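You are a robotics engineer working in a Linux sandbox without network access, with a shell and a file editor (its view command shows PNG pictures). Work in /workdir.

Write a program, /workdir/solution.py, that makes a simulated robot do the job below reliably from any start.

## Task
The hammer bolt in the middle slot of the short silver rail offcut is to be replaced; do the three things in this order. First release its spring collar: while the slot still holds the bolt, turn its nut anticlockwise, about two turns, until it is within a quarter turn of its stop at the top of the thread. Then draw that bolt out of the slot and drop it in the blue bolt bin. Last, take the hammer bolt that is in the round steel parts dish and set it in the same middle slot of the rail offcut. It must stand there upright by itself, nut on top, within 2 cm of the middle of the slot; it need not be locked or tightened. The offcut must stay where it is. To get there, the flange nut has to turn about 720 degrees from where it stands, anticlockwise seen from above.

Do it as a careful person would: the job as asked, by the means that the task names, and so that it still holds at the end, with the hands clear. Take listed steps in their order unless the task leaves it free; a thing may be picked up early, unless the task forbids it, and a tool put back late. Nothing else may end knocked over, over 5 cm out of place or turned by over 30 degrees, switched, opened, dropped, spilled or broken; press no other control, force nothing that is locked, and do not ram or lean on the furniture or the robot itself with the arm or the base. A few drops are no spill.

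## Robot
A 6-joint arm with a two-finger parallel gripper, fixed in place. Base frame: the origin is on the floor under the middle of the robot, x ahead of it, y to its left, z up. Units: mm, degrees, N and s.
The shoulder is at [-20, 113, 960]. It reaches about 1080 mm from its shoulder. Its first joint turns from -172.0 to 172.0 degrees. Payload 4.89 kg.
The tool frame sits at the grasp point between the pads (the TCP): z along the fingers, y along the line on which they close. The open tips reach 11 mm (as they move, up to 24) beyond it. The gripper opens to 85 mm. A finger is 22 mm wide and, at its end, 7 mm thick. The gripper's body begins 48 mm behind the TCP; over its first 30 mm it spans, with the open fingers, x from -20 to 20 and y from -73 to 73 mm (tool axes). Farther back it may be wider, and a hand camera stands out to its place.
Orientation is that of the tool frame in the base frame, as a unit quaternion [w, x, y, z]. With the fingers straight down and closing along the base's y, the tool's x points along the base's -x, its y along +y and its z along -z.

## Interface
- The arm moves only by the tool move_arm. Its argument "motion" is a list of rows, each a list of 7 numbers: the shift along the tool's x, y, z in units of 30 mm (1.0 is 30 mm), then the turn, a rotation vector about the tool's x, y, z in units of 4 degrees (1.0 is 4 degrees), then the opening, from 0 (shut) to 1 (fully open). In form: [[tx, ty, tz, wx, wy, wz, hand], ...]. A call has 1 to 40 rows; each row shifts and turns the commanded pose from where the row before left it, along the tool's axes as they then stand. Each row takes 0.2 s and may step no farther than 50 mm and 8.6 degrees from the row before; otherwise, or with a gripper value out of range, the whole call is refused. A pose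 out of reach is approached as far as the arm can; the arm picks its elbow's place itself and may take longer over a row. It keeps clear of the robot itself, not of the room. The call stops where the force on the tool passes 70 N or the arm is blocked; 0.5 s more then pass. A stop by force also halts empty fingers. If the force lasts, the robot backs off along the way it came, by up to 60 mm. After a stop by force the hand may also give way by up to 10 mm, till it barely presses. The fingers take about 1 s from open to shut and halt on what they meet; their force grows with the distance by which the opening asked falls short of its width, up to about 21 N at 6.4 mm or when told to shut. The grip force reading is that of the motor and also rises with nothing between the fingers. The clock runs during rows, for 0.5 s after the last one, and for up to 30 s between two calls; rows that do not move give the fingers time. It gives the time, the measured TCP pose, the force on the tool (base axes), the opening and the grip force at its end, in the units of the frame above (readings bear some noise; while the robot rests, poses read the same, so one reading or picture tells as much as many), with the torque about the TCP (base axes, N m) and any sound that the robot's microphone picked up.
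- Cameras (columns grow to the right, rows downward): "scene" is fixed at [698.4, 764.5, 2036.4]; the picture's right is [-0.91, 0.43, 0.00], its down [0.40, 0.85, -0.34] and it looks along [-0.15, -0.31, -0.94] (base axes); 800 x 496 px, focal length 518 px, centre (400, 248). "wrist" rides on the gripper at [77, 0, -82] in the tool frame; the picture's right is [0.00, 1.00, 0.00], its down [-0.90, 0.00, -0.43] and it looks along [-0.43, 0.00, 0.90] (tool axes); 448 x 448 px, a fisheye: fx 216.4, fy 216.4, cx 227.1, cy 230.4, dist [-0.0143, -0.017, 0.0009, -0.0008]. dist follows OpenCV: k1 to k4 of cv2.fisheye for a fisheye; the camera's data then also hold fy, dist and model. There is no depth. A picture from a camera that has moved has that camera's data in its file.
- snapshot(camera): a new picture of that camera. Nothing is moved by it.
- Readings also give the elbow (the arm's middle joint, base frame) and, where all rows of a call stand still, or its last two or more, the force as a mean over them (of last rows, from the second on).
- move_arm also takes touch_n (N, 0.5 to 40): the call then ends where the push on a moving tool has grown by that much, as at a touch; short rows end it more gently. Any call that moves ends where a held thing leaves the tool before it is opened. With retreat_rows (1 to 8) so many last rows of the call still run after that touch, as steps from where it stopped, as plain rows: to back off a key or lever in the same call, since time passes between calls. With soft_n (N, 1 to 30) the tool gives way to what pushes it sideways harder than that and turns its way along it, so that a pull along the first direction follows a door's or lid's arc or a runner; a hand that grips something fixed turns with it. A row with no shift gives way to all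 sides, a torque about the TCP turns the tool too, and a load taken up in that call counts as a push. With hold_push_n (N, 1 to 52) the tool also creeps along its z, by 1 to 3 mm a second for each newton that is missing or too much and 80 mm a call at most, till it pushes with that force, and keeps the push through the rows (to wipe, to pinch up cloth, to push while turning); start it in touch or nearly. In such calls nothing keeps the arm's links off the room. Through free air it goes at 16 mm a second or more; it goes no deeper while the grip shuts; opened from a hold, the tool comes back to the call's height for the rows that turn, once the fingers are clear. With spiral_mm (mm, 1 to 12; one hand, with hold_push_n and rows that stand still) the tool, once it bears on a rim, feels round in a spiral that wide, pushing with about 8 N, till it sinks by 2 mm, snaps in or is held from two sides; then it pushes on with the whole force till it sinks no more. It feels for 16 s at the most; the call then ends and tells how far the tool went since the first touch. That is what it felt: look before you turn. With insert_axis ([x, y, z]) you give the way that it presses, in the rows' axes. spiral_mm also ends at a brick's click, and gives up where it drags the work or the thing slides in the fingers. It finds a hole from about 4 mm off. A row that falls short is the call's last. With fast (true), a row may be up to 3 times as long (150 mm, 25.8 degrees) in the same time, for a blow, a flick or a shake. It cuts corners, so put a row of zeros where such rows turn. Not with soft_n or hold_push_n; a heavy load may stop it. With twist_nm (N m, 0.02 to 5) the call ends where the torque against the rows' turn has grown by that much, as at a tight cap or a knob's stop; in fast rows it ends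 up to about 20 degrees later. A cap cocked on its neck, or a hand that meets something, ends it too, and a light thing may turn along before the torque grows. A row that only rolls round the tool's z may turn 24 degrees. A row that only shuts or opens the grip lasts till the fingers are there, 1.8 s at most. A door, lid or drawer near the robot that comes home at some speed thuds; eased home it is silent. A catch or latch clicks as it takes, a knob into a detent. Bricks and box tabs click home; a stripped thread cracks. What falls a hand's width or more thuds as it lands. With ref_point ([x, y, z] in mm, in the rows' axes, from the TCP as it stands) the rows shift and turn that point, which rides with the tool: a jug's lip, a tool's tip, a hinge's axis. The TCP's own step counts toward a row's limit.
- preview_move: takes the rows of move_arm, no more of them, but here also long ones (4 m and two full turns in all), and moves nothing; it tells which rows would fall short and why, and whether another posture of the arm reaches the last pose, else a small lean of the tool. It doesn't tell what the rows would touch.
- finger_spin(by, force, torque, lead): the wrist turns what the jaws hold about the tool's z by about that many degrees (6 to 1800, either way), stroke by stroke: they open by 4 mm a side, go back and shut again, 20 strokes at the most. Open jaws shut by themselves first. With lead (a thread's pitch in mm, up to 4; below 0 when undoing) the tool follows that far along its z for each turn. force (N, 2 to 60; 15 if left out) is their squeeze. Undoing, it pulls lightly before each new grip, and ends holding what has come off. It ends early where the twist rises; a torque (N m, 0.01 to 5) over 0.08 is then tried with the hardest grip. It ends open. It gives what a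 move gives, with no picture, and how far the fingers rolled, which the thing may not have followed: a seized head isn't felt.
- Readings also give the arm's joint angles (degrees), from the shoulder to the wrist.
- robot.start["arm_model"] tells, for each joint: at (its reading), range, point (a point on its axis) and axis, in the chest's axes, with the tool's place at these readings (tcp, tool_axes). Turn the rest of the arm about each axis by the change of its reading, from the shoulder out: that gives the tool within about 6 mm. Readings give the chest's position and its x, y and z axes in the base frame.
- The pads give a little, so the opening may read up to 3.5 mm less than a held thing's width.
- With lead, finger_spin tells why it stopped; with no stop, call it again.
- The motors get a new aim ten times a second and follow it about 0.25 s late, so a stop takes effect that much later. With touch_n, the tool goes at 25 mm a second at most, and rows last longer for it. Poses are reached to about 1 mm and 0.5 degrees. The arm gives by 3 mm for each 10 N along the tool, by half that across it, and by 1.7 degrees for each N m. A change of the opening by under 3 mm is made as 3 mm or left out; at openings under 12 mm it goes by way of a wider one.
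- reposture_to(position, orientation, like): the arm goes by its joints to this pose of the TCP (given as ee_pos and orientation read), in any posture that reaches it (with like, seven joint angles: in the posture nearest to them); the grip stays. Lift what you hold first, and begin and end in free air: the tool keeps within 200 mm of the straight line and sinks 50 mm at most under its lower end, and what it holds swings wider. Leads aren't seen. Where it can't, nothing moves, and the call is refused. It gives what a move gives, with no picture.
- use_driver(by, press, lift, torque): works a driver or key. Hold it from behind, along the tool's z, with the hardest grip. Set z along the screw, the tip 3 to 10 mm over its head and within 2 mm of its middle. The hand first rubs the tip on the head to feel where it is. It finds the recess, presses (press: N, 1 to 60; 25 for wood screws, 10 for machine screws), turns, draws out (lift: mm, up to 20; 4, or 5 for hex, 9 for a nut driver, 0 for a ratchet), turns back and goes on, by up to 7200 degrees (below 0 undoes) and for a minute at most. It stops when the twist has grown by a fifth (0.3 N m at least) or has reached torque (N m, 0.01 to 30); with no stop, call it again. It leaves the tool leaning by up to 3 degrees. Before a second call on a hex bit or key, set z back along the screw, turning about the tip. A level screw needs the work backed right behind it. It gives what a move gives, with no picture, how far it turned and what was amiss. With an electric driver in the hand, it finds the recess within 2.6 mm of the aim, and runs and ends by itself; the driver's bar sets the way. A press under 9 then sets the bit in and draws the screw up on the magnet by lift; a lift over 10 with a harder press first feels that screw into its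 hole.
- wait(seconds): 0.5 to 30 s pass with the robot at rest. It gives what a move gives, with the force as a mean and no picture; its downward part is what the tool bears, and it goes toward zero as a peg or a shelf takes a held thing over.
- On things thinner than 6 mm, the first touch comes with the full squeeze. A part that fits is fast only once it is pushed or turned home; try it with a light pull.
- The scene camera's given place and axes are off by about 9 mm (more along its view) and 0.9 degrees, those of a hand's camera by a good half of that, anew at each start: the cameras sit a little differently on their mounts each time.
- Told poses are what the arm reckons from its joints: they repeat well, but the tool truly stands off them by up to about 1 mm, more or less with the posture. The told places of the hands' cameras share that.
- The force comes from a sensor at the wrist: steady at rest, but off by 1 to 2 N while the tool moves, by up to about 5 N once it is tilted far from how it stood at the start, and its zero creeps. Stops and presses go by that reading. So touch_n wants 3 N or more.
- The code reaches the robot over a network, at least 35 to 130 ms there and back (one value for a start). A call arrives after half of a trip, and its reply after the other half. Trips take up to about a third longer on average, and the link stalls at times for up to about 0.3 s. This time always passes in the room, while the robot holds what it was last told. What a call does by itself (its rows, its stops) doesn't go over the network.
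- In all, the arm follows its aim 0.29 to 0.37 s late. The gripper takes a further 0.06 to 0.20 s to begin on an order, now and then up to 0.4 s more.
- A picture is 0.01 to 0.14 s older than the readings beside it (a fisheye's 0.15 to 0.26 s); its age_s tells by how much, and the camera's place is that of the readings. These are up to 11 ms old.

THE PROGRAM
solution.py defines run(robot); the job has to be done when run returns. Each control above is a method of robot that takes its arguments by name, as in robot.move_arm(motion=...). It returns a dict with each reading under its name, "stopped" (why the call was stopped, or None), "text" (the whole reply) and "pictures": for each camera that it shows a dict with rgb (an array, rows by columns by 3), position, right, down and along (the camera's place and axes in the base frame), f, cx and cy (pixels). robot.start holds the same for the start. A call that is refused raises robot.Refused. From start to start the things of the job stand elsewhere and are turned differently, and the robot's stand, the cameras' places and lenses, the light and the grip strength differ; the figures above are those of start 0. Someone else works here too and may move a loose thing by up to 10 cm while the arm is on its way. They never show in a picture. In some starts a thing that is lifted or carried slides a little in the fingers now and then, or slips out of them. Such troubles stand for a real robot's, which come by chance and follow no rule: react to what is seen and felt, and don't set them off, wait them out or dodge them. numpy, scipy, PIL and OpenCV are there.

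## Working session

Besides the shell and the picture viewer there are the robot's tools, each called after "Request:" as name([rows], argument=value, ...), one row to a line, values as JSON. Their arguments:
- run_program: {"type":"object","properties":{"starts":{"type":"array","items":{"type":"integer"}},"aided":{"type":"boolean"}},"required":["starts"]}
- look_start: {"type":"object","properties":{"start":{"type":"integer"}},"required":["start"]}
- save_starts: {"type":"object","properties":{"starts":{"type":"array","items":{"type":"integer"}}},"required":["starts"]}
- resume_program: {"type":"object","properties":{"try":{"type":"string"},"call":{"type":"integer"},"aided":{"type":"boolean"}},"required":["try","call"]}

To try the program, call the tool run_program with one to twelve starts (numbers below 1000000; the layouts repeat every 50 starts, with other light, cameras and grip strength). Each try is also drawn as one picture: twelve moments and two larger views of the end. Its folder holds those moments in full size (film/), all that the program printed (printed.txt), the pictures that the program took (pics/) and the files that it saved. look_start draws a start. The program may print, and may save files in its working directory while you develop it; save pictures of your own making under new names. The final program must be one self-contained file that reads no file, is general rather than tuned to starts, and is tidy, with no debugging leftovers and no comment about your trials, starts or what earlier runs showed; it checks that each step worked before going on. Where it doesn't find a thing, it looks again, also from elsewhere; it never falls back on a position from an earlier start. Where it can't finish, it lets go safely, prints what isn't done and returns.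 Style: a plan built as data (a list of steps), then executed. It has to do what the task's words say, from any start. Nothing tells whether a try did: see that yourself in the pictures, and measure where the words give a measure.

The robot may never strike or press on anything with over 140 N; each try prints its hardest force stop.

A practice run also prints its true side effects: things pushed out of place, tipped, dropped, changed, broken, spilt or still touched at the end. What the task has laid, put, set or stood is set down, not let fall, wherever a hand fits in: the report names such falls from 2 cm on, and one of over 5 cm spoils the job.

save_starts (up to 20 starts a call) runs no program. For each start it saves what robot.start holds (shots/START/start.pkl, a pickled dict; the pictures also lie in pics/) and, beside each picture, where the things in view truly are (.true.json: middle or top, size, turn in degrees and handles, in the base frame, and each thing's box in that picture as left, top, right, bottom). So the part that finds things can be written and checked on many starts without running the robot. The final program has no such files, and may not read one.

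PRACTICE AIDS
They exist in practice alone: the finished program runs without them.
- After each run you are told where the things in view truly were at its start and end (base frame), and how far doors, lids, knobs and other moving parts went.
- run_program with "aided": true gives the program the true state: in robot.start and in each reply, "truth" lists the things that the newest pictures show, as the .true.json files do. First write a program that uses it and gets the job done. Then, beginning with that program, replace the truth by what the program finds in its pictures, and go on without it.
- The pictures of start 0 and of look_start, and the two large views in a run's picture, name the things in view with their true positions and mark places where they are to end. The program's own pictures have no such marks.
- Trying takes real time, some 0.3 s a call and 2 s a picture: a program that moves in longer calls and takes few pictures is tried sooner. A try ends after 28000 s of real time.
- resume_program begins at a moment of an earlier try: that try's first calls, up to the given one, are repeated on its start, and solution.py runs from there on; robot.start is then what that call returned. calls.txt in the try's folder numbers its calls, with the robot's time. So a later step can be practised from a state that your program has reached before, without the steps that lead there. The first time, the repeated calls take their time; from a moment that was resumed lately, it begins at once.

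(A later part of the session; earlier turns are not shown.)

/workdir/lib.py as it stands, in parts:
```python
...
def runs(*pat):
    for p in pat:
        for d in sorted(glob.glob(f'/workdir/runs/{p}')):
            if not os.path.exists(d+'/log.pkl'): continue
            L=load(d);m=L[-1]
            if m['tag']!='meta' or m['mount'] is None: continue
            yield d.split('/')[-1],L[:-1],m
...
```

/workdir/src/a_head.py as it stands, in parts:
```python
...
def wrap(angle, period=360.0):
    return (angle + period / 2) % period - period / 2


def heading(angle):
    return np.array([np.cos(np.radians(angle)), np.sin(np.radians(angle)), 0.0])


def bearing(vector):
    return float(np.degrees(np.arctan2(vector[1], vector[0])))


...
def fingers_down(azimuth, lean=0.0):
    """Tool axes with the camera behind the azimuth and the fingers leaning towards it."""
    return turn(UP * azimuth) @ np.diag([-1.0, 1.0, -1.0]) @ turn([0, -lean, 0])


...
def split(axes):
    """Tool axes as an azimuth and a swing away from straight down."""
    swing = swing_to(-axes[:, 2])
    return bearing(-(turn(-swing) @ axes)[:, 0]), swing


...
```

Request:
run_program(starts=[103,105,110,114,115,117,118,119,120,121,122,123], aided=true)

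```text
start 103: the program ran to its end; ended at 230 s after 96 calls; force stops 0; side effects: none; picture: runs/031_start103/film.png
truly, at the start (base frame, mm): flange nut middle [320.0, 661.0, 975.0], turned to 720.0 degrees (shut 0.0, open 3703.0); hammer bolt middle [320.0, 661.0, 965.0], turned 17.0 degrees; bolt bin middle [842.0, 470.0, 912.0], turned 78.0 degrees; rail offcut middle [320.0, 661.0, 900.0], turned 17.0 degrees
truly, at the end (base frame, mm): flange nut middle [896.0, 479.0, 866.0], turned to -0.0 degrees (shut 0.0, open 3703.0); hammer bolt middle [886.0, 488.0, 869.0], turned -133.0 degrees; bolt bin middle [842.0, 470.0, 912.0], turned 78.0 degrees; hammer bolt middle [319.0, 661.0, 965.0], turned 14.0 degrees; rail offcut middle [320.0, 661.0, 900.0], turned 17.0 degrees; flange nut middle [319.0, 661.0, 979.0], turned to 0.1 degrees (shut 0.0, open 3703.0); sprung washer middle [319.0, 661.0, 953.0], slid to -0.0 (shut 0.0, open 18.0); steel parts dish middle [370.0, 440.0, 871.0], turned 0.0 degrees
truly, parts that move: flange nut turns from 0 (shut) to 3703 (open) degrees: 720 at the start, 0 to 720 on the way, -0 at the end; flange nut turns from 0 (shut) to 3703 (open) degrees: 720 at the start, 720 to 720 on the way, 720 at the end; sprung washer slides from 0 (shut) to 18 (open) mm: -0 at the start, -0 to -0 on the way, -0 at the end; flange nut turns from 0 (shut) to 3703 (open) degrees: 0 at the start, 0 to 0 on the way, 0 at the end; flange nut turns from 0 (shut) to 3703 (open) degrees: 720 at the start, 720 to 720 on the way, 720 at the end; flange nut turns from 0 (shut) to 3703 (open) degrees: 622.8 at the start, 622.7 to 622.8 on the way, 622.7 at the end; flange nut turns from 0 (shut) to 3703 (open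) degrees: 622.7 at the start, 622.7 to 622.7 on the way, 622.7 at the end; flange nut turns from 0 (shut) to 3703 (open) degrees: 502.9 at the start, 383 to 502.9 on the way, 383 at the end
The bolt is replaced.
turned 726 [z11 tw3 L20] 11.1 calls 96 t 230.4

start 105: the program ran to its end; ended at 249 s after 102 calls; force stops 0; side effects: none; picture: runs/031_start105/film.png
truly, at the start (base frame, mm): flange nut middle [777.0, 302.0, 975.0], turned to 720.0 degrees (shut 0.0, open 3703.0); bolt bin middle [911.0, -220.0, 912.0], turned -119.0 degrees; rail offcut middle [777.0, 302.0, 900.0], turned 97.0 degrees
truly, at the end (base frame, mm): flange nut middle [904.0, -204.0, 894.0], turned to 0.0 degrees (shut 0.0, open 3703.0); bolt bin middle [911.0, -220.0, 912.0], turned -119.0 degrees; hammer bolt middle [777.0, 302.0, 965.0], turned 96.0 degrees; rail offcut middle [777.0, 302.0, 900.0], turned 97.0 degrees; flange nut middle [777.0, 302.0, 979.0], turned to 0.1 degrees (shut 0.0, open 3703.0); sprung washer middle [777.0, 302.0, 953.0], slid to -0.0 (shut 0.0, open 18.0); slotted rail middle [984.0, 502.0, 900.0], turned -45.0 degrees; steel parts dish middle [643.0, -21.0, 871.0], turned -45.0 degrees
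truly, parts that move: flange nut turns from 0 (shut) to 3703 (open) degrees: 720 at the start, 720 to 720 on the way, 720 at the end; flange nut turns from 0 (shut) to 3703 (open) degrees: 720 at the start, 720 to 720 on the way, 720 at the end; sprung washer slides from 0 (shut) to 18 (open) mm: -0 at the start, -0 to -0 on the way, -0 at the end; flange nut turns from 0 (shut) to 3703 (open) degrees: 0 at the start, 0 to 0 on the way, 0 at the end; flange nut turns from 0 (shut) to 3703 (open) degrees: 627.2 at the start, 627.2 to 627.2 on the way, 627.2 at the end; flange nut turns from 0 (shut) to 3703 (open) degrees: 627 at the start, 627 to 627 on the way, 627 at the end; flange nut turns from 0 (shut) to 3703 (open) degrees: 507.3 at the start, 385.1 to 507.3 on the way, 385.1 at the end; flange nut turns from 0 (shut) to 3703 (open) degrees: 506.9 at the start, 385 to 506.9 on the way, 385 at the end
The bolt is replaced.
turned 725 [z15 tw-0 L20] -3.8 [z20 tw-0 L20] 12.0 calls 102 t 248.6

start 110: the program ran to its end; ended at 333 s after 142 calls; force stops 0; side effects: none; picture: runs/031_start110/film.png
truly, at the start (base frame, mm): flange nut middle [672.0, 497.0, 975.0], turned to 720.0 degrees (shut 0.0, open 3703.0); bolt bin middle [556.0, -5.0, 912.0], turned 49.0 degrees; rail offcut middle [672.0, 497.0, 900.0], turned -27.0 degrees
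truly, at the end (base frame, mm): flange nut middle [541.0, 7.0, 894.0], turned to 0.0 degrees (shut 0.0, open 3703.0); bolt bin middle [556.0, -5.0, 913.0], turned 49.0 degrees; hammer bolt middle [672.0, 497.0, 965.0], turned 152.0 degrees; rail offcut middle [672.0, 497.0, 900.0], turned -27.0 degrees; flange nut middle [672.0, 497.0, 979.0], turned to 0.0 degrees (shut 0.0, open 3703.0); sprung washer middle [672.0, 497.0, 953.0], slid to -0.0 (shut 0.0, open 18.0); slotted rail middle [736.0, 749.0, 900.0], turned -45.0 degrees; marker pen middle [827.0, 205.0, 859.0], turned -20.0 degrees; short bracket middle [954.0, 276.0, 856.0], turned 25.0 degrees
truly, parts that move: flange nut turns from 0 (shut) to 3703 (open) degrees: 720 at the start, 720 to 720 on the way, 720 at the end; sprung washer slides from 0 (shut) to 18 (open) mm: -0 at the start, -0 to -0 on the way, -0 at the end; flange nut turns from 0 (shut) to 3703 (open) degrees: 720 at the start, 720 to 720 on the way, 720 at the end; flange nut turns from 0 (shut) to 3703 (open) degrees: 0 at the start, 0 to 0 on the way, 0 at the end; flange nut turns from 0 (shut) to 3703 (open) degrees: 603.5 at the start, 603.5 to 603.5 on the way, 603.5 at the end; flange nut turns from 0 (shut) to 3703 (open) degrees: 603.5 at the start, 603.5 to 603.5 on the way, 603.5 at the end; flange nut turns from 0 (shut) to 3703 (open) degrees: 487.1 at the start, 487 to 487.1 on the way, 487 at the end; flange nut turns from 0 (shut) to 3703 (open) degrees: 365.8 at the start, 365.8 to 365.8 on the way, 365.8 at the end
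The bolt is replaced.
turned 725 [z22 tw0 L20] [z12 tw-4 L20] 0.6 0.4 0.6 0.6 0.6 [z11 tw-3 L20] -0.0 -0.1 -0.1 -0.2 10.8 calls 142 t 332.7

start 114: the program ran to its end; ended at 298 s after 145 calls; force stops 0; side effects: none; picture: runs/031_start114/film.png
truly, at the start (base frame, mm): flange nut middle [839.0, 355.0, 975.0], turned to 720.0 degrees (shut 0.0, open 3703.0); hammer bolt middle [839.0, 355.0, 965.0], turned -49.0 degrees; bolt bin middle [954.0, -238.0, 912.0], turned 65.0 degrees; rail offcut middle [839.0, 355.0, 900.0], turned -49.0 degrees
truly, at the end (base frame, mm): flange nut middle [1000.0, -315.0, 866.0], turned to 0.2 degrees (shut 0.0, open 3703.0); hammer bolt middle [990.0, -307.0, 869.0], turned -151.0 degrees; bolt bin middle [954.0, -238.0, 912.0], turned 65.0 degrees; hammer bolt middle [839.0, 355.0, 965.0], turned -49.0 degrees; rail offcut middle [839.0, 355.0, 900.0], turned -49.0 degrees; flange nut middle [839.0, 355.0, 979.0], turned to 0.0 degrees (shut 0.0, open 3703.0); sprung washer middle [839.0, 355.0, 953.0], slid to -0.0 (shut 0.0, open 18.0); slotted rail middle [984.0, 572.0, 900.0], turned -45.0 degrees
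truly, parts that move: flange nut turns from 0 (shut) to 3703 (open) degrees: 720 at the start, 720 to 720 on the way, 720 at the end; flange nut turns from 0 (shut) to 3703 (open) degrees: 720 at the start, 720 to 720 on the way, 720 at the end; sprung washer slides from 0 (shut) to 18 (open) mm: -0 at the start, -0 to -0 on the way, -0 at the end; flange nut turns from 0 (shut) to 3703 (open) degrees: 0 at the start, 0 to 0 on the way, 0 at the end; flange nut turns from 0 (shut) to 3703 (open) degrees: 720 at the start, 568.9 to 720 on the way, 568.9 at the end; flange nut turns from 0 (shut) to 3703 (open) degrees: 569.3 at the start, 569.3 to 569.3 on the way, 569.3 at the end; flange nut turns from 0 (shut) to 3703 (open) degrees: 509.5 at the start, 448.1 to 509.5 on the way, 448.1 at the end; flange nut turns from 0 (shut) to 3703 (open) degrees: 509 at the start, 509 to 509 on the way, 509 at the end
The bolt is replaced.
turned 725 [z11 tw3 L20] 0.4 0.3 0.5 0.6 0.5 [z11 tw2 L20] 0.2 0.2 10.8 calls 145 t 297.7

start 115: the program ran to its end; ended at 233 s after 101 calls; force stops 0; side effects: none; picture: runs/031_start115/film.png
truly, at the start (base frame, mm): flange nut middle [426.0, 681.0, 975.0], turned to 720.0 degrees (shut 0.0, open 3703.0); hammer bolt middle [426.0, 681.0, 965.0], turned -121.0 degrees; bolt bin middle [770.0, 426.0, 912.0], turned -70.0 degrees; hammer bolt middle [420.0, 440.0, 890.0], turned 0.0 degrees; rail offcut middle [426.0, 681.0, 900.0], turned -121.0 degrees
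truly, at the end (base frame, mm): flange nut middle [759.0, 427.0, 894.0], turned to 0.0 degrees (shut 0.0, open 3703.0); hammer bolt middle [759.0, 427.0, 880.0], turned -144.0 degrees; bolt bin middle [770.0, 426.0, 912.0], turned -70.0 degrees; hammer bolt middle [424.0, 680.0, 965.0], turned 58.0 degrees; rail offcut middle [426.0, 681.0, 900.0], turned -121.0 degrees; flange nut middle [424.0, 680.0, 979.0], turned to 0.0 degrees (shut 0.0, open 3703.0); sprung washer middle [424.0, 680.0, 953.0], slid to -0.0 (shut 0.0, open 18.0); steel parts dish middle [420.0, 440.0, 871.0], turned 0.0 degrees; marker pen middle [740.0, 730.0, 859.0], turned 25.0 degrees; ring spanner middle [753.0, 646.0, 854.0], turned 12.0 degrees
truly, parts that move: flange nut turns from 0 (shut) to 3703 (open) degrees: 720 at the start, 720 to 720 on the way, 720 at the end; flange nut turns from 0 (shut) to 3703 (open) degrees: 720 at the start, 720 to 720 on the way, 720 at the end; sprung washer slides from 0 (shut) to 18 (open) mm: -0 at the start, -0 to -0 on the way, -0 at the end; flange nut turns from 0 (shut) to 3703 (open) degrees: 0 at the start, 0 to 0 on the way, 0 at the end; flange nut turns from 0 (shut) to 3703 (open) degrees: 720 at the start, 720 to 720 on the way, 720 at the end; flange nut turns from 0 (shut) to 3703 (open) degrees: 610 at the start, 610 to 610 on the way, 610 at the end; flange nut turns from 0 (shut) to 3703 (open) degrees: 489.8 at the start, 369.5 to 489.8 on the way, 369.5 at the end; flange nut turns from 0 (shut) to 3703 (open) degrees: 369.5 at the start, 369.5 to 369.5 on the way, 369.5 at the end
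The bolt is replaced.
turned 725 [z13 tw3 L20] 1.4 1.4 12.0 calls 101 t 233.2

start 117: the program ran to its end; ended at 219 s after 93 calls; force stops 0; side effects: none; picture: runs/031_start117/film.png
truly, at the start (base frame, mm): flange nut middle [478.0, 675.0, 975.0], turned to 720.0 degrees (shut 0.0, open 3703.0); hammer bolt middle [478.0, 675.0, 965.0], turned -137.0 degrees; bolt bin middle [878.0, 383.0, 912.0], turned -126.0 degrees; rail offcut middle [478.0, 675.0, 900.0], turned -137.0 degrees
truly, at the end (base frame, mm): flange nut middle [863.0, 411.0, 894.0], turned to 0.0 degrees (shut 0.0, open 3703.0); hammer bolt middle [863.0, 411.0, 880.0], turned 134.0 degrees; bolt bin middle [878.0, 383.0, 912.0], turned -126.0 degrees; hammer bolt middle [478.0, 676.0, 965.0], turned 41.0 degrees; rail offcut middle [478.0, 675.0, 900.0], turned -137.0 degrees; flange nut middle [478.0, 676.0, 979.0], turned to 0.0 degrees (shut 0.0, open 3703.0); sprung washer middle [478.0, 676.0, 953.0], slid to -0.0 (shut 0.0, open 18.0); marker pen middle [740.0, 680.0, 859.0], turned 25.0 degrees; steel parts dish middle [420.0, 390.0, 871.0], turned 0.0 degrees; ring spanner middle [753.0, 596.0, 854.0], turned 12.0 degrees; short bracket middle [780.0, 820.0, 856.0], turned 70.0 degrees
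truly, parts that move: flange nut turns from 0 (shut) to 3703 (open) degrees: 720 at the start, 0 to 720 on the way, 0 at the end; flange nut turns from 0 (shut) to 3703 (open) degrees: 720 at the start, 720 to 720 on the way, 720 at the end; sprung washer slides from 0 (shut) to 18 (open) mm: -0 at the start, -0 to -0 on the way, -0 at the end; flange nut turns from 0 (shut) to 3703 (open) degrees: 0 at the start, 0 to 0 on the way, -0 at the end; flange nut turns from 0 (shut) to 3703 (open) degrees: 720 at the start, 537.9 to 720 on the way, 537.9 at the end; flange nut turns from 0 (shut) to 3703 (open) degrees: 537.9 at the start, 537.9 to 537.9 on the way, 537.9 at the end; flange nut turns from 0 (shut) to 3703 (open) degrees: 417.8 at the start, 417.8 to 417.8 on the way, 417.8 at the end; flange nut turns from 0 (shut) to 3703 (open) degrees: 416.6 at the start, 416.6 to 416.6 on the way, 416.6 at the end
The bolt is replaced.
turned 725 [z13 tw0 L20] 10.6 calls 93 t 219.2

start 118: the program ran to its end; ended at 233 s after 100 calls; force stops 0; side effects: none; picture: runs/031_start118/film.png
truly, at the start (base frame, mm): flange nut middle [148.0, 789.0, 975.0], turned to 720.0 degrees (shut 0.0, open 3703.0); hammer bolt middle [148.0, 789.0, 965.0], turned -10.0 degrees; bolt bin middle [725.0, 513.0, 912.0], turned 85.0 degrees; rail offcut middle [148.0, 789.0, 900.0], turned -10.0 degrees; sprung washer middle [148.0, 789.0, 953.0], slid to -0.0 (shut 0.0, open 18.0)
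truly, at the end (base frame, mm): flange nut middle [658.0, 475.0, 866.0], turned to -0.0 degrees (shut 0.0, open 3703.0); hammer bolt middle [668.0, 484.0, 869.0], turned -48.0 degrees; bolt bin middle [725.0, 513.0, 912.0], turned 85.0 degrees; hammer bolt middle [147.0, 789.0, 965.0], turned -8.0 degrees; rail offcut middle [148.0, 789.0, 900.0], turned -10.0 degrees; flange nut middle [147.0, 789.0, 979.0], turned to 0.0 degrees (shut 0.0, open 3703.0); sprung washer middle [147.0, 789.0, 953.0], slid to -0.0 (shut 0.0, open 18.0); slotted rail middle [241.0, 1100.0, 900.0], turned 0.0 degrees
truly, parts that move: flange nut turns from 0 (shut) to 3703 (open) degrees: 720 at the start, 720 to 720 on the way, 720 at the end; sprung washer slides from 0 (shut) to 18 (open) mm: -0 at the start, -0 to -0 on the way, -0 at the end; flange nut turns from 0 (shut) to 3703 (open) degrees: 720 at the start, 720 to 720 on the way, 720 at the end; flange nut turns from 0 (shut) to 3703 (open) degrees: 0 at the start, 0 to 0 on the way, 0 at the end; flange nut turns from 0 (shut) to 3703 (open) degrees: 720 at the start, 720 to 720 on the way, 720 at the end; flange nut turns from 0 (shut) to 3703 (open) degrees: 638.4 at the start, 638.3 to 638.4 on the way, 638.3 at the end; flange nut turns from 0 (shut) to 3703 (open) degrees: 519.4 at the start, 519.4 to 519.4 on the way, 519.4 at the end; flange nut turns from 0 (shut) to 3703 (open) degrees: 517 at the start, 517 to 517 on the way, 517 at the end
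The bolt is replaced.
turned 724 [z13 tw-0 L20] -0.1 -0.2 10.8 calls 100 t 233.3

start 119: the program ran to its end; ended at 235 s after 97 calls; force stops 0; side effects: none; picture: runs/031_start119/film.png
truly, at the start (base frame, mm): flange nut middle [125.0, 641.0, 975.0], turned to 720.0 degrees (shut 0.0, open 3703.0); hammer bolt middle [125.0, 641.0, 965.0], turned -149.0 degrees; bolt bin middle [729.0, 347.0, 912.0], turned 95.0 degrees; rail offcut middle [125.0, 641.0, 900.0], turned -149.0 degrees; sprung washer middle [125.0, 641.0, 953.0], slid to -0.0 (shut 0.0, open 18.0); flange nut middle [370.0, 390.0, 904.0], turned to 0.0 degrees (shut 0.0, open 3703.0)
truly, at the end (base frame, mm): flange nut middle [709.0, 347.0, 894.0], turned to 0.0 degrees (shut 0.0, open 3703.0); bolt bin middle [729.0, 347.0, 912.0], turned 95.0 degrees; hammer bolt middle [124.0, 641.0, 965.0], turned 29.0 degrees; rail offcut middle [125.0, 641.0, 900.0], turned -149.0 degrees; flange nut middle [124.0, 641.0, 979.0], turned to 0.0 degrees (shut 0.0, open 3703.0); sprung washer middle [124.0, 641.0, 953.0], slid to -0.0 (shut 0.0, open 18.0); steel parts dish middle [370.0, 390.0, 871.0], turned 0.0 degrees
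truly, parts that move: flange nut turns from 0 (shut) to 3703 (open) degrees: 720 at the start, 720 to 720 on the way, 720 at the end; sprung washer slides from 0 (shut) to 18 (open) mm: -0 at the start, -0 to -0 on the way, -0 at the end; flange nut turns from 0 (shut) to 3703 (open) degrees: 0 at the start, 0 to 0 on the way, -0 at the end; flange nut turns from 0 (shut) to 3703 (open) degrees: 720 at the start, 720 to 720 on the way, 720 at the end; flange nut turns from 0 (shut) to 3703 (open) degrees: 622 at the start, 622 to 622 on the way, 622 at the end; flange nut turns from 0 (shut) to 3703 (open) degrees: 502.5 at the start, 381 to 502.5 on the way, 381 at the end; flange nut turns from 0 (shut) to 3703 (open) degrees: 500.9 at the start, 381 to 500.9 on the way, 381 at the end; flange nut turns from 0 (shut) to 3703 (open) degrees: 262.1 at the start, 262.1 to 262.1 on the way, 262.1 at the end
The bolt is replaced.
turned 726 [z12 tw2 L20] 11.8 calls 97 t 235.3

start 120: the program ran to its end; ended at 225 s after 95 calls; force stops 0; side effects: none; picture: runs/031_start120/film.png
truly, at the start (base frame, mm): flange nut middle [331.0, 771.0, 975.0], turned to 720.0 degrees (shut 0.0, open 3703.0); bolt bin middle [885.0, 447.0, 912.0], turned -83.0 degrees; rail offcut middle [331.0, 771.0, 900.0], turned 80.0 degrees
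truly, at the end (base frame, mm): flange nut middle [794.0, 407.0, 866.0], turned to 0.0 degrees (shut 0.0, open 3703.0); hammer bolt middle [804.0, 398.0, 869.0], turned -125.0 degrees; bolt bin middle [885.0, 447.0, 912.0], turned -83.0 degrees; hammer bolt middle [331.0, 770.0, 965.0], turned 80.0 degrees; rail offcut middle [331.0, 771.0, 900.0], turned 80.0 degrees; flange nut middle [331.0, 770.0, 979.0], turned to 0.0 degrees (shut 0.0, open 3703.0); sprung washer middle [331.0, 770.0, 953.0], slid to -0.0 (shut 0.0, open 18.0); slotted rail middle [291.0, 1050.0, 900.0], turned 0.0 degrees; steel parts dish middle [420.0, 440.0, 871.0], turned 0.0 degrees
truly, parts that move: flange nut turns from 0 (shut) to 3703 (open) degrees: 720 at the start, 0 to 720 on the way, 0 at the end; flange nut turns from 0 (shut) to 3703 (open) degrees: 720 at the start, 720 to 720 on the way, 720 at the end; sprung washer slides from 0 (shut) to 18 (open) mm: -0 at the start, -0 to -0 on the way, -0 at the end; flange nut turns from 0 (shut) to 3703 (open) degrees: 0 at the start, 0 to 0 on the way, 0 at the end; flange nut turns from 0 (shut) to 3703 (open) degrees: 720 at the start, 622.3 to 720 on the way, 622.3 at the end; flange nut turns from 0 (shut) to 3703 (open) degrees: 502.2 at the start, 381.7 to 502.2 on the way, 381.7 at the end; flange nut turns from 0 (shut) to 3703 (open) degrees: 261.5 at the start, 142.1 to 261.5 on the way, 142.1 at the end; flange nut turns from 0 (shut) to 3703 (open) degrees: 22.5 at the start, -0 to 22.5 on the way, 0 at the end
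The bolt is replaced.
turned 725 [z14 tw0 L20] 11.5 calls 95 t 224.8

start 121: the program ran to its end; ended at 236 s after 97 calls; force stops 0; side effects: none; picture: runs/031_start121/film.png
truly, at the start (base frame, mm): flange nut middle [732.0, 393.0, 975.0], turned to 720.0 degrees (shut 0.0, open 3703.0); hammer bolt middle [732.0, 393.0, 965.0], turned -116.0 degrees; bolt bin middle [735.0, -172.0, 912.0], turned -155.0 degrees; rail offcut middle [732.0, 393.0, 900.0], turned -116.0 degrees
truly, at the end (base frame, mm): flange nut middle [703.0, -202.0, 866.0], turned to 0.0 degrees (shut 0.0, open 3703.0); hammer bolt middle [709.0, -191.0, 869.0], turned -9.0 degrees; bolt bin middle [735.0, -172.0, 913.0], turned -155.0 degrees; hammer bolt middle [731.0, 391.0, 965.0], turned 64.0 degrees; rail offcut middle [732.0, 393.0, 900.0], turned -116.0 degrees; flange nut middle [731.0, 391.0, 979.0], turned to 0.0 degrees (shut 0.0, open 3703.0); sprung washer middle [731.0, 391.0, 953.0], slid to -0.0 (shut 0.0, open 18.0); slotted rail middle [913.0, 572.0, 900.0], turned -45.0 degrees
truly, parts that move: flange nut turns from 0 (shut) to 3703 (open) degrees: 720 at the start, 720 to 720 on the way, 720 at the end; flange nut turns from 0 (shut) to 3703 (open) degrees: 720 at the start, 720 to 720 on the way, 720 at the end; sprung washer slides from 0 (shut) to 18 (open) mm: -0 at the start, -0 to -0 on the way, -0 at the end; flange nut turns from 0 (shut) to 3703 (open) degrees: 0 at the start, 0 to 0 on the way, 0 at the end; flange nut turns from 0 (shut) to 3703 (open) degrees: 720 at the start, 720 to 720 on the way, 720 at the end; flange nut turns from 0 (shut) to 3703 (open) degrees: 647.3 at the start, 527.3 to 647.3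 on the way, 527.3 at the end; flange nut turns from 0 (shut) to 3703 (open) degrees: 527.3 at the start, 527.3 to 527.3 on the way, 527.3 at the end; flange nut turns from 0 (shut) to 3703 (open) degrees: 407 at the start, 406.9 to 407 on the way, 406.9 at the end
The bolt is replaced.
turned 726 [z13 tw-1 L20] 10.0 calls 97 t 236.4

start 122: the program ran to its end; ended at 222 s after 94 calls; force stops 0; side effects: none; picture: runs/031_start122/film.png
truly, at the start (base frame, mm): flange nut middle [425.0, 676.0, 975.0], turned to 720.0 degrees (shut 0.0, open 3703.0); bolt bin middle [896.0, 378.0, 912.0], turned 89.0 degrees; rail offcut middle [425.0, 676.0, 900.0], turned 177.0 degrees
truly, at the end (base frame, mm): hammer bolt middle [926.0, 413.0, 869.0], turned 134.0 degrees; bolt bin middle [896.0, 378.0, 912.0], turned 90.0 degrees; hammer bolt middle [424.0, 676.0, 965.0], turned -5.0 degrees; rail offcut middle [425.0, 676.0, 900.0], turned 177.0 degrees; flange nut middle [424.0, 676.0, 979.0], turned to 0.0 degrees (shut 0.0, open 3703.0); sprung washer middle [424.0, 676.0, 953.0], slid to -0.0 (shut 0.0, open 18.0); steel parts dish middle [420.0, 440.0, 871.0], turned 0.0 degrees; marker pen middle [740.0, 730.0, 859.0], turned 25.0 degrees; ring spanner middle [753.0, 646.0, 854.0], turned 12.0 degrees
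truly, parts that move: flange nut turns from 0 (shut) to 3703 (open) degrees: 720 at the start, 0 to 720 on the way, 0 at the end; flange nut turns from 0 (shut) to 3703 (open) degrees: 720 at the start, 720 to 720 on the way, 720 at the end; sprung washer slides from 0 (shut) to 18 (open) mm: -0 at the start, -0 to -0 on the way, -0 at the end; flange nut turns from 0 (shut) to 3703 (open) degrees: 0 at the start, 0 to 0 on the way, 0 at the end; flange nut turns from 0 (shut) to 3703 (open) degrees: 608.7 at the start, 608.7 to 608.7 on the way, 608.7 at the end; flange nut turns from 0 (shut) to 3703 (open) degrees: 489 at the start, 369.2 to 489 on the way, 369.2 at the end; flange nut turns from 0 (shut) to 3703 (open) degrees: 367.9 at the start, 367.9 to 367.9 on the way, 367.9 at the end; flange nut turns from 0 (shut) to 3703 (open) degrees: 249.1 at the start, 126.2 to 249.1 on the way, 126.2 at the end
The bolt is replaced.
turned 725 [z11 tw2 L20] 11.7 calls 94 t 222.0

start 123: the program ran to its end; ended at 222 s after 93 calls; force stops 0; side effects: none; picture: runs/031_start123/film.png
truly, at the start (base frame, mm): flange nut middle [194.0, 666.0, 975.0], turned to 720.0 degrees (shut 0.0, open 3703.0); hammer bolt middle [194.0, 666.0, 965.0], turned -9.0 degrees; bolt bin middle [605.0, 520.0, 912.0], turned -175.0 degrees; rail offcut middle [194.0, 666.0, 900.0], turned -9.0 degrees
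truly, at the end (base frame, mm): flange nut middle [609.0, 501.0, 894.0], turned to 0.0 degrees (shut 0.0, open 3703.0); bolt bin middle [605.0, 520.0, 912.0], turned -175.0 degrees; hammer bolt middle [194.0, 665.0, 965.0], turned -10.0 degrees; rail offcut middle [194.0, 666.0, 900.0], turned -9.0 degrees; flange nut middle [194.0, 665.0, 979.0], turned to 0.0 degrees (shut 0.0, open 3703.0); sprung washer middle [194.0, 665.0, 953.0], slid to -0.0 (shut 0.0, open 18.0); steel parts dish middle [420.0, 490.0, 871.0], turned 0.0 degrees
truly, parts that move: flange nut turns from 0 (shut) to 3703 (open) degrees: 720 at the start, 720 to 720 on the way, 720 at the end; flange nut turns from 0 (shut) to 3703 (open) degrees: 720 at the start, 720 to 720 on the way, 720 at the end; sprung washer slides from 0 (shut) to 18 (open) mm: -0 at the start, -0 to -0 on the way, -0 at the end; flange nut turns from 0 (shut) to 3703 (open) degrees: 0 at the start, 0 to 0 on the way, 0 at the end; flange nut turns from 0 (shut) to 3703 (open) degrees: 647.1 at the start, 527.5 to 647.1 on the way, 527.5 at the end; flange nut turns from 0 (shut) to 3703 (open) degrees: 527.5 at the start, 407.9 to 527.5 on the way, 407.9 at the end; flange nut turns from 0 (shut) to 3703 (open) degrees: 287.9 at the start, 168 to 287.9 on the way, 168 at the end; flange nut turns from 0 (shut) to 3703 (open) degrees: 47.9 at the start, -0 to 47.9 on the way, 0 at the end
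The bolt is replaced.
turned 726 [z10 tw1 L20] 11.0 calls 93 t 221.5
```

```bash
cd /workdir && cat src/e_bolt.py | sed -n 95,151p; cat > t_peck.py <<'E'
from lib import *
import re
rows=[]
for name,L,m in runs('02[0-9]_*','03*'):
    t=open(f'runs/{name}/trace.txt').read().split('\n')
    p0,yaw=m['seen']['rail offcut']
    T=[x for l in L for x in l['truth'] or [] if x['name']=='rail offcut'][-1]
    held=None;out=[]
    for i,l in enumerate(t):
        h=re.match(r'# held \[(.*)\] twist (\S+) lean (\S+)',l)
        if h: held=np.array(h.group(1).split(),float),float(h.group(2)),float(h.group(3))
        if l.startswith('# peck'):
            d=float(l.split()[-1]);q=re.search(r'> t \S+ \[(.*?)\] az (\S+) tilt (\S+)',t[i-1])
            if not q or d<-2: continue
            pl=np.array(q.group(1).split(','),float);az=float(q.group(2));A=fingers_down(az,float(q.group(3)))
            y=yaw+(0 if abs(wrap(yaw-az))<90 else 180);n=heading(y+90)
            lat=(pl+A@held[0]-p0)@n;tw=wrap(az+held[1]-y)
            rows.append((d>4,lat,tw,held[0][1],(np.array(T['centre'])-p0)@n,wrap(T['yaw']-yaw,180),az-bearing(p0),len(out)==0));out.append(1)
R=np.array(rows,float)
for nm,S in(('ok',R[R[:,0]==1]),('miss',R[R[:,0]==0]),('first ok',R[(R[:,0]==1)&(R[:,-1]==1)]),('first miss',R[(R[:,0]==0)&(R[:,-1]==1)])):
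    print(nm,len(S),'lat,tw,heldy,truth lat,truth yaw,roll',S[:,1:7].mean(0).round(2),S[:,1:7].std(0).round(2))
for lo in np.arange(-1.8,1.8,.3):
    S=R[(R[:,1]>=lo)&(R[:,1]<lo+.3)]
    print(round(lo,1),len(S),S[:,0].mean().round(2) if len(S) else '')
for lo in np.arange(-5,5,1.):
    S=R[(R[:,2]>=lo)&(R[:,2]<lo+1)]
    print('tw',round(lo,1),len(S),S[:,0].mean().round(2) if len(S) else '')
E
timeout 500 python t_peck.py
```

```text
    """Fits a bolt's contour; the spreads say how far it may shift and turn in its own axes."""
    contours = [bolt.contour(camera) for camera in cameras]

    def moved(values):
        return Bolt(bolt.flange + bolt.axes @ values[:3], bolt.axes @ turn(values[3:]))

    def arrange(values):
        fitted = moved(values)
        spin = bolt.axes @ fitted.axes.T
        return [(camera, (points - bolt.flange) @ spin + fitted.flange, steps @ spin)
                for camera, (points, steps) in zip(cameras, contours)]

    return moved(fit_edges(arrange, np.zeros(6), np.r_[shift_spread, turn_spread], (2.5, 2, 1.5))[0])


def groove_evidence(cameras, bolt, twists):
    """How dark a line runs over the stud's top at each of these angles: it marks the head's way."""
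    along, across = np.meshgrid(np.linspace(-3, 3, 13), np.linspace(-1.8, 1.8, 13))
    patch = np.stack([along, across, np.full_like(along, STUD_TOP)], -1)
    evidence = np.zeros(len(twists))
    for index, twist in enumerate(twists):
        points = bolt.foot + patch @ bolt.twisted(twist).axes.T
        for camera in cameras:
            tones = sample(camera.tones, camera.project(points)).mean(-1)
            depth = (np.minimum(tones[:-8], tones[8:]) - tones[4:-4]) * camera.shows(points[4:-4])
            evidence[index] += np.tanh(depth / 0.1).mean(1).max() / len(cameras)
    return evidence


def measure_bolt(cameras, guesses, radius):
    """The bolt that the pictures show within the radius of one of the guesses, or None."""
    rough = sorted((search_bolt(cameras, guess, grid(radius, 2.0), 4) for guess in guesses), key=lambda f: -f[0])
    match, bolt = max((search_bolt(cameras, bolt.twisted(twist), grid(3, 1.0), 2)
                       for _, bolt in rough[:6] for twist in range(0, 180, 15)), key=lambda f: f[0])
    if match < BOLT_MATCH:
        return None
    if not bolt.upright:
        return fit_bolt(cameras, bolt, [1.5] * 3, [3, 3, 5])
    bolt = fit_bolt(cameras, bolt, [1.5] * 3, [0.3, 0.3, 0.01])
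    twists = np.arange(0, 180, 3)
    head_evidence = np.array([search_bolt(cameras, bolt.twisted(twist), grid(0, 1))[0] for twist in twists])
    bolt = bolt.twisted(twists[np.argmax(groove_evidence(cameras, bolt, twists) + 8 * head_evidence)])
    return fit_bolt(cameras, bolt, [1.5] * 3, [0.5, 0.5, 3])


def find_held_bolt(cameras, last):
    """How well the pictures show the held bolt, and its pose in the tool's axes after any slide or twist."""
    down, ahead = -last.axes[:, 2], np.cross([0, 1, 0], last.axes[:, 2])
    slides = np.array([x * ahead + z * down for x in np.arange(-3, 3.1, 1.0) for z in np.arange(-3, 18.1, 0.6)])
    centred, choices = last._replace(flange=last.flange * [1, 0, 1]), []
    for twist in range(-90, 90, 3):
        match, bolt = search_bolt(cameras, centred.twisted(twist), slides)
        choices.append((match - 0.0005 * abs(twist), bolt))
    match, bolt = max(choices, key=lambda choice: choice[0])
    for _ in range(2):
        bolt = fit_bolt(cameras, bolt, [0.7, 0.7, 0.7], [0.6, 1, 4])
    return match, bolt
ok 59 lat,tw,heldy,truth lat,truth yaw,roll [  0.32   0.22   0.1    0.24   0.04 -23.24] [ 0.57  1.29  0.34  0.43  0.44 48.56]
miss 136 lat,tw,heldy,truth lat,truth yaw,roll [ -0.02   3.75   0.1    0.29  -0.04 -12.54] [ 0.83 45.09  0.34  0.43  0.48 49.8 ]
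first ok 27 lat,tw,heldy,truth lat,truth yaw,roll [ 1.800e-01 -1.500e-01  3.000e-02  1.800e-01 -1.000e-02 -2.812e+01] [ 0.57  0.24  0.34  0.4   0.33 49.66]
first miss 32 lat,tw,heldy,truth lat,truth yaw,roll [ -0.11  -0.04   0.18   0.29   0.07 -22.35] [ 0.43  0.34  0.35  0.45  0.51 46.53]
-1.8 1 0.0
-1.5 1 0.0
-1.2 10 0.0
-0.9 20 0.05
-0.6 33 0.33
-0.3 27 0.26
0.0 23 0.43
0.3 30 0.43
0.6 13 0.54
0.9 19 0.21
1.2 9 0.56
1.5 1 0.0
tw -5.0 2 0.0
tw -4.0 1 0.0
tw -3.0 25 0.2
tw -2.0 24 0.12
tw -1.0 40 0.52
tw 0.0 35 0.34
tw 1.0 27 0.41
tw 2.0 23 0.3
tw 3.0 4 0.0
tw 4.0 1 0.0
```

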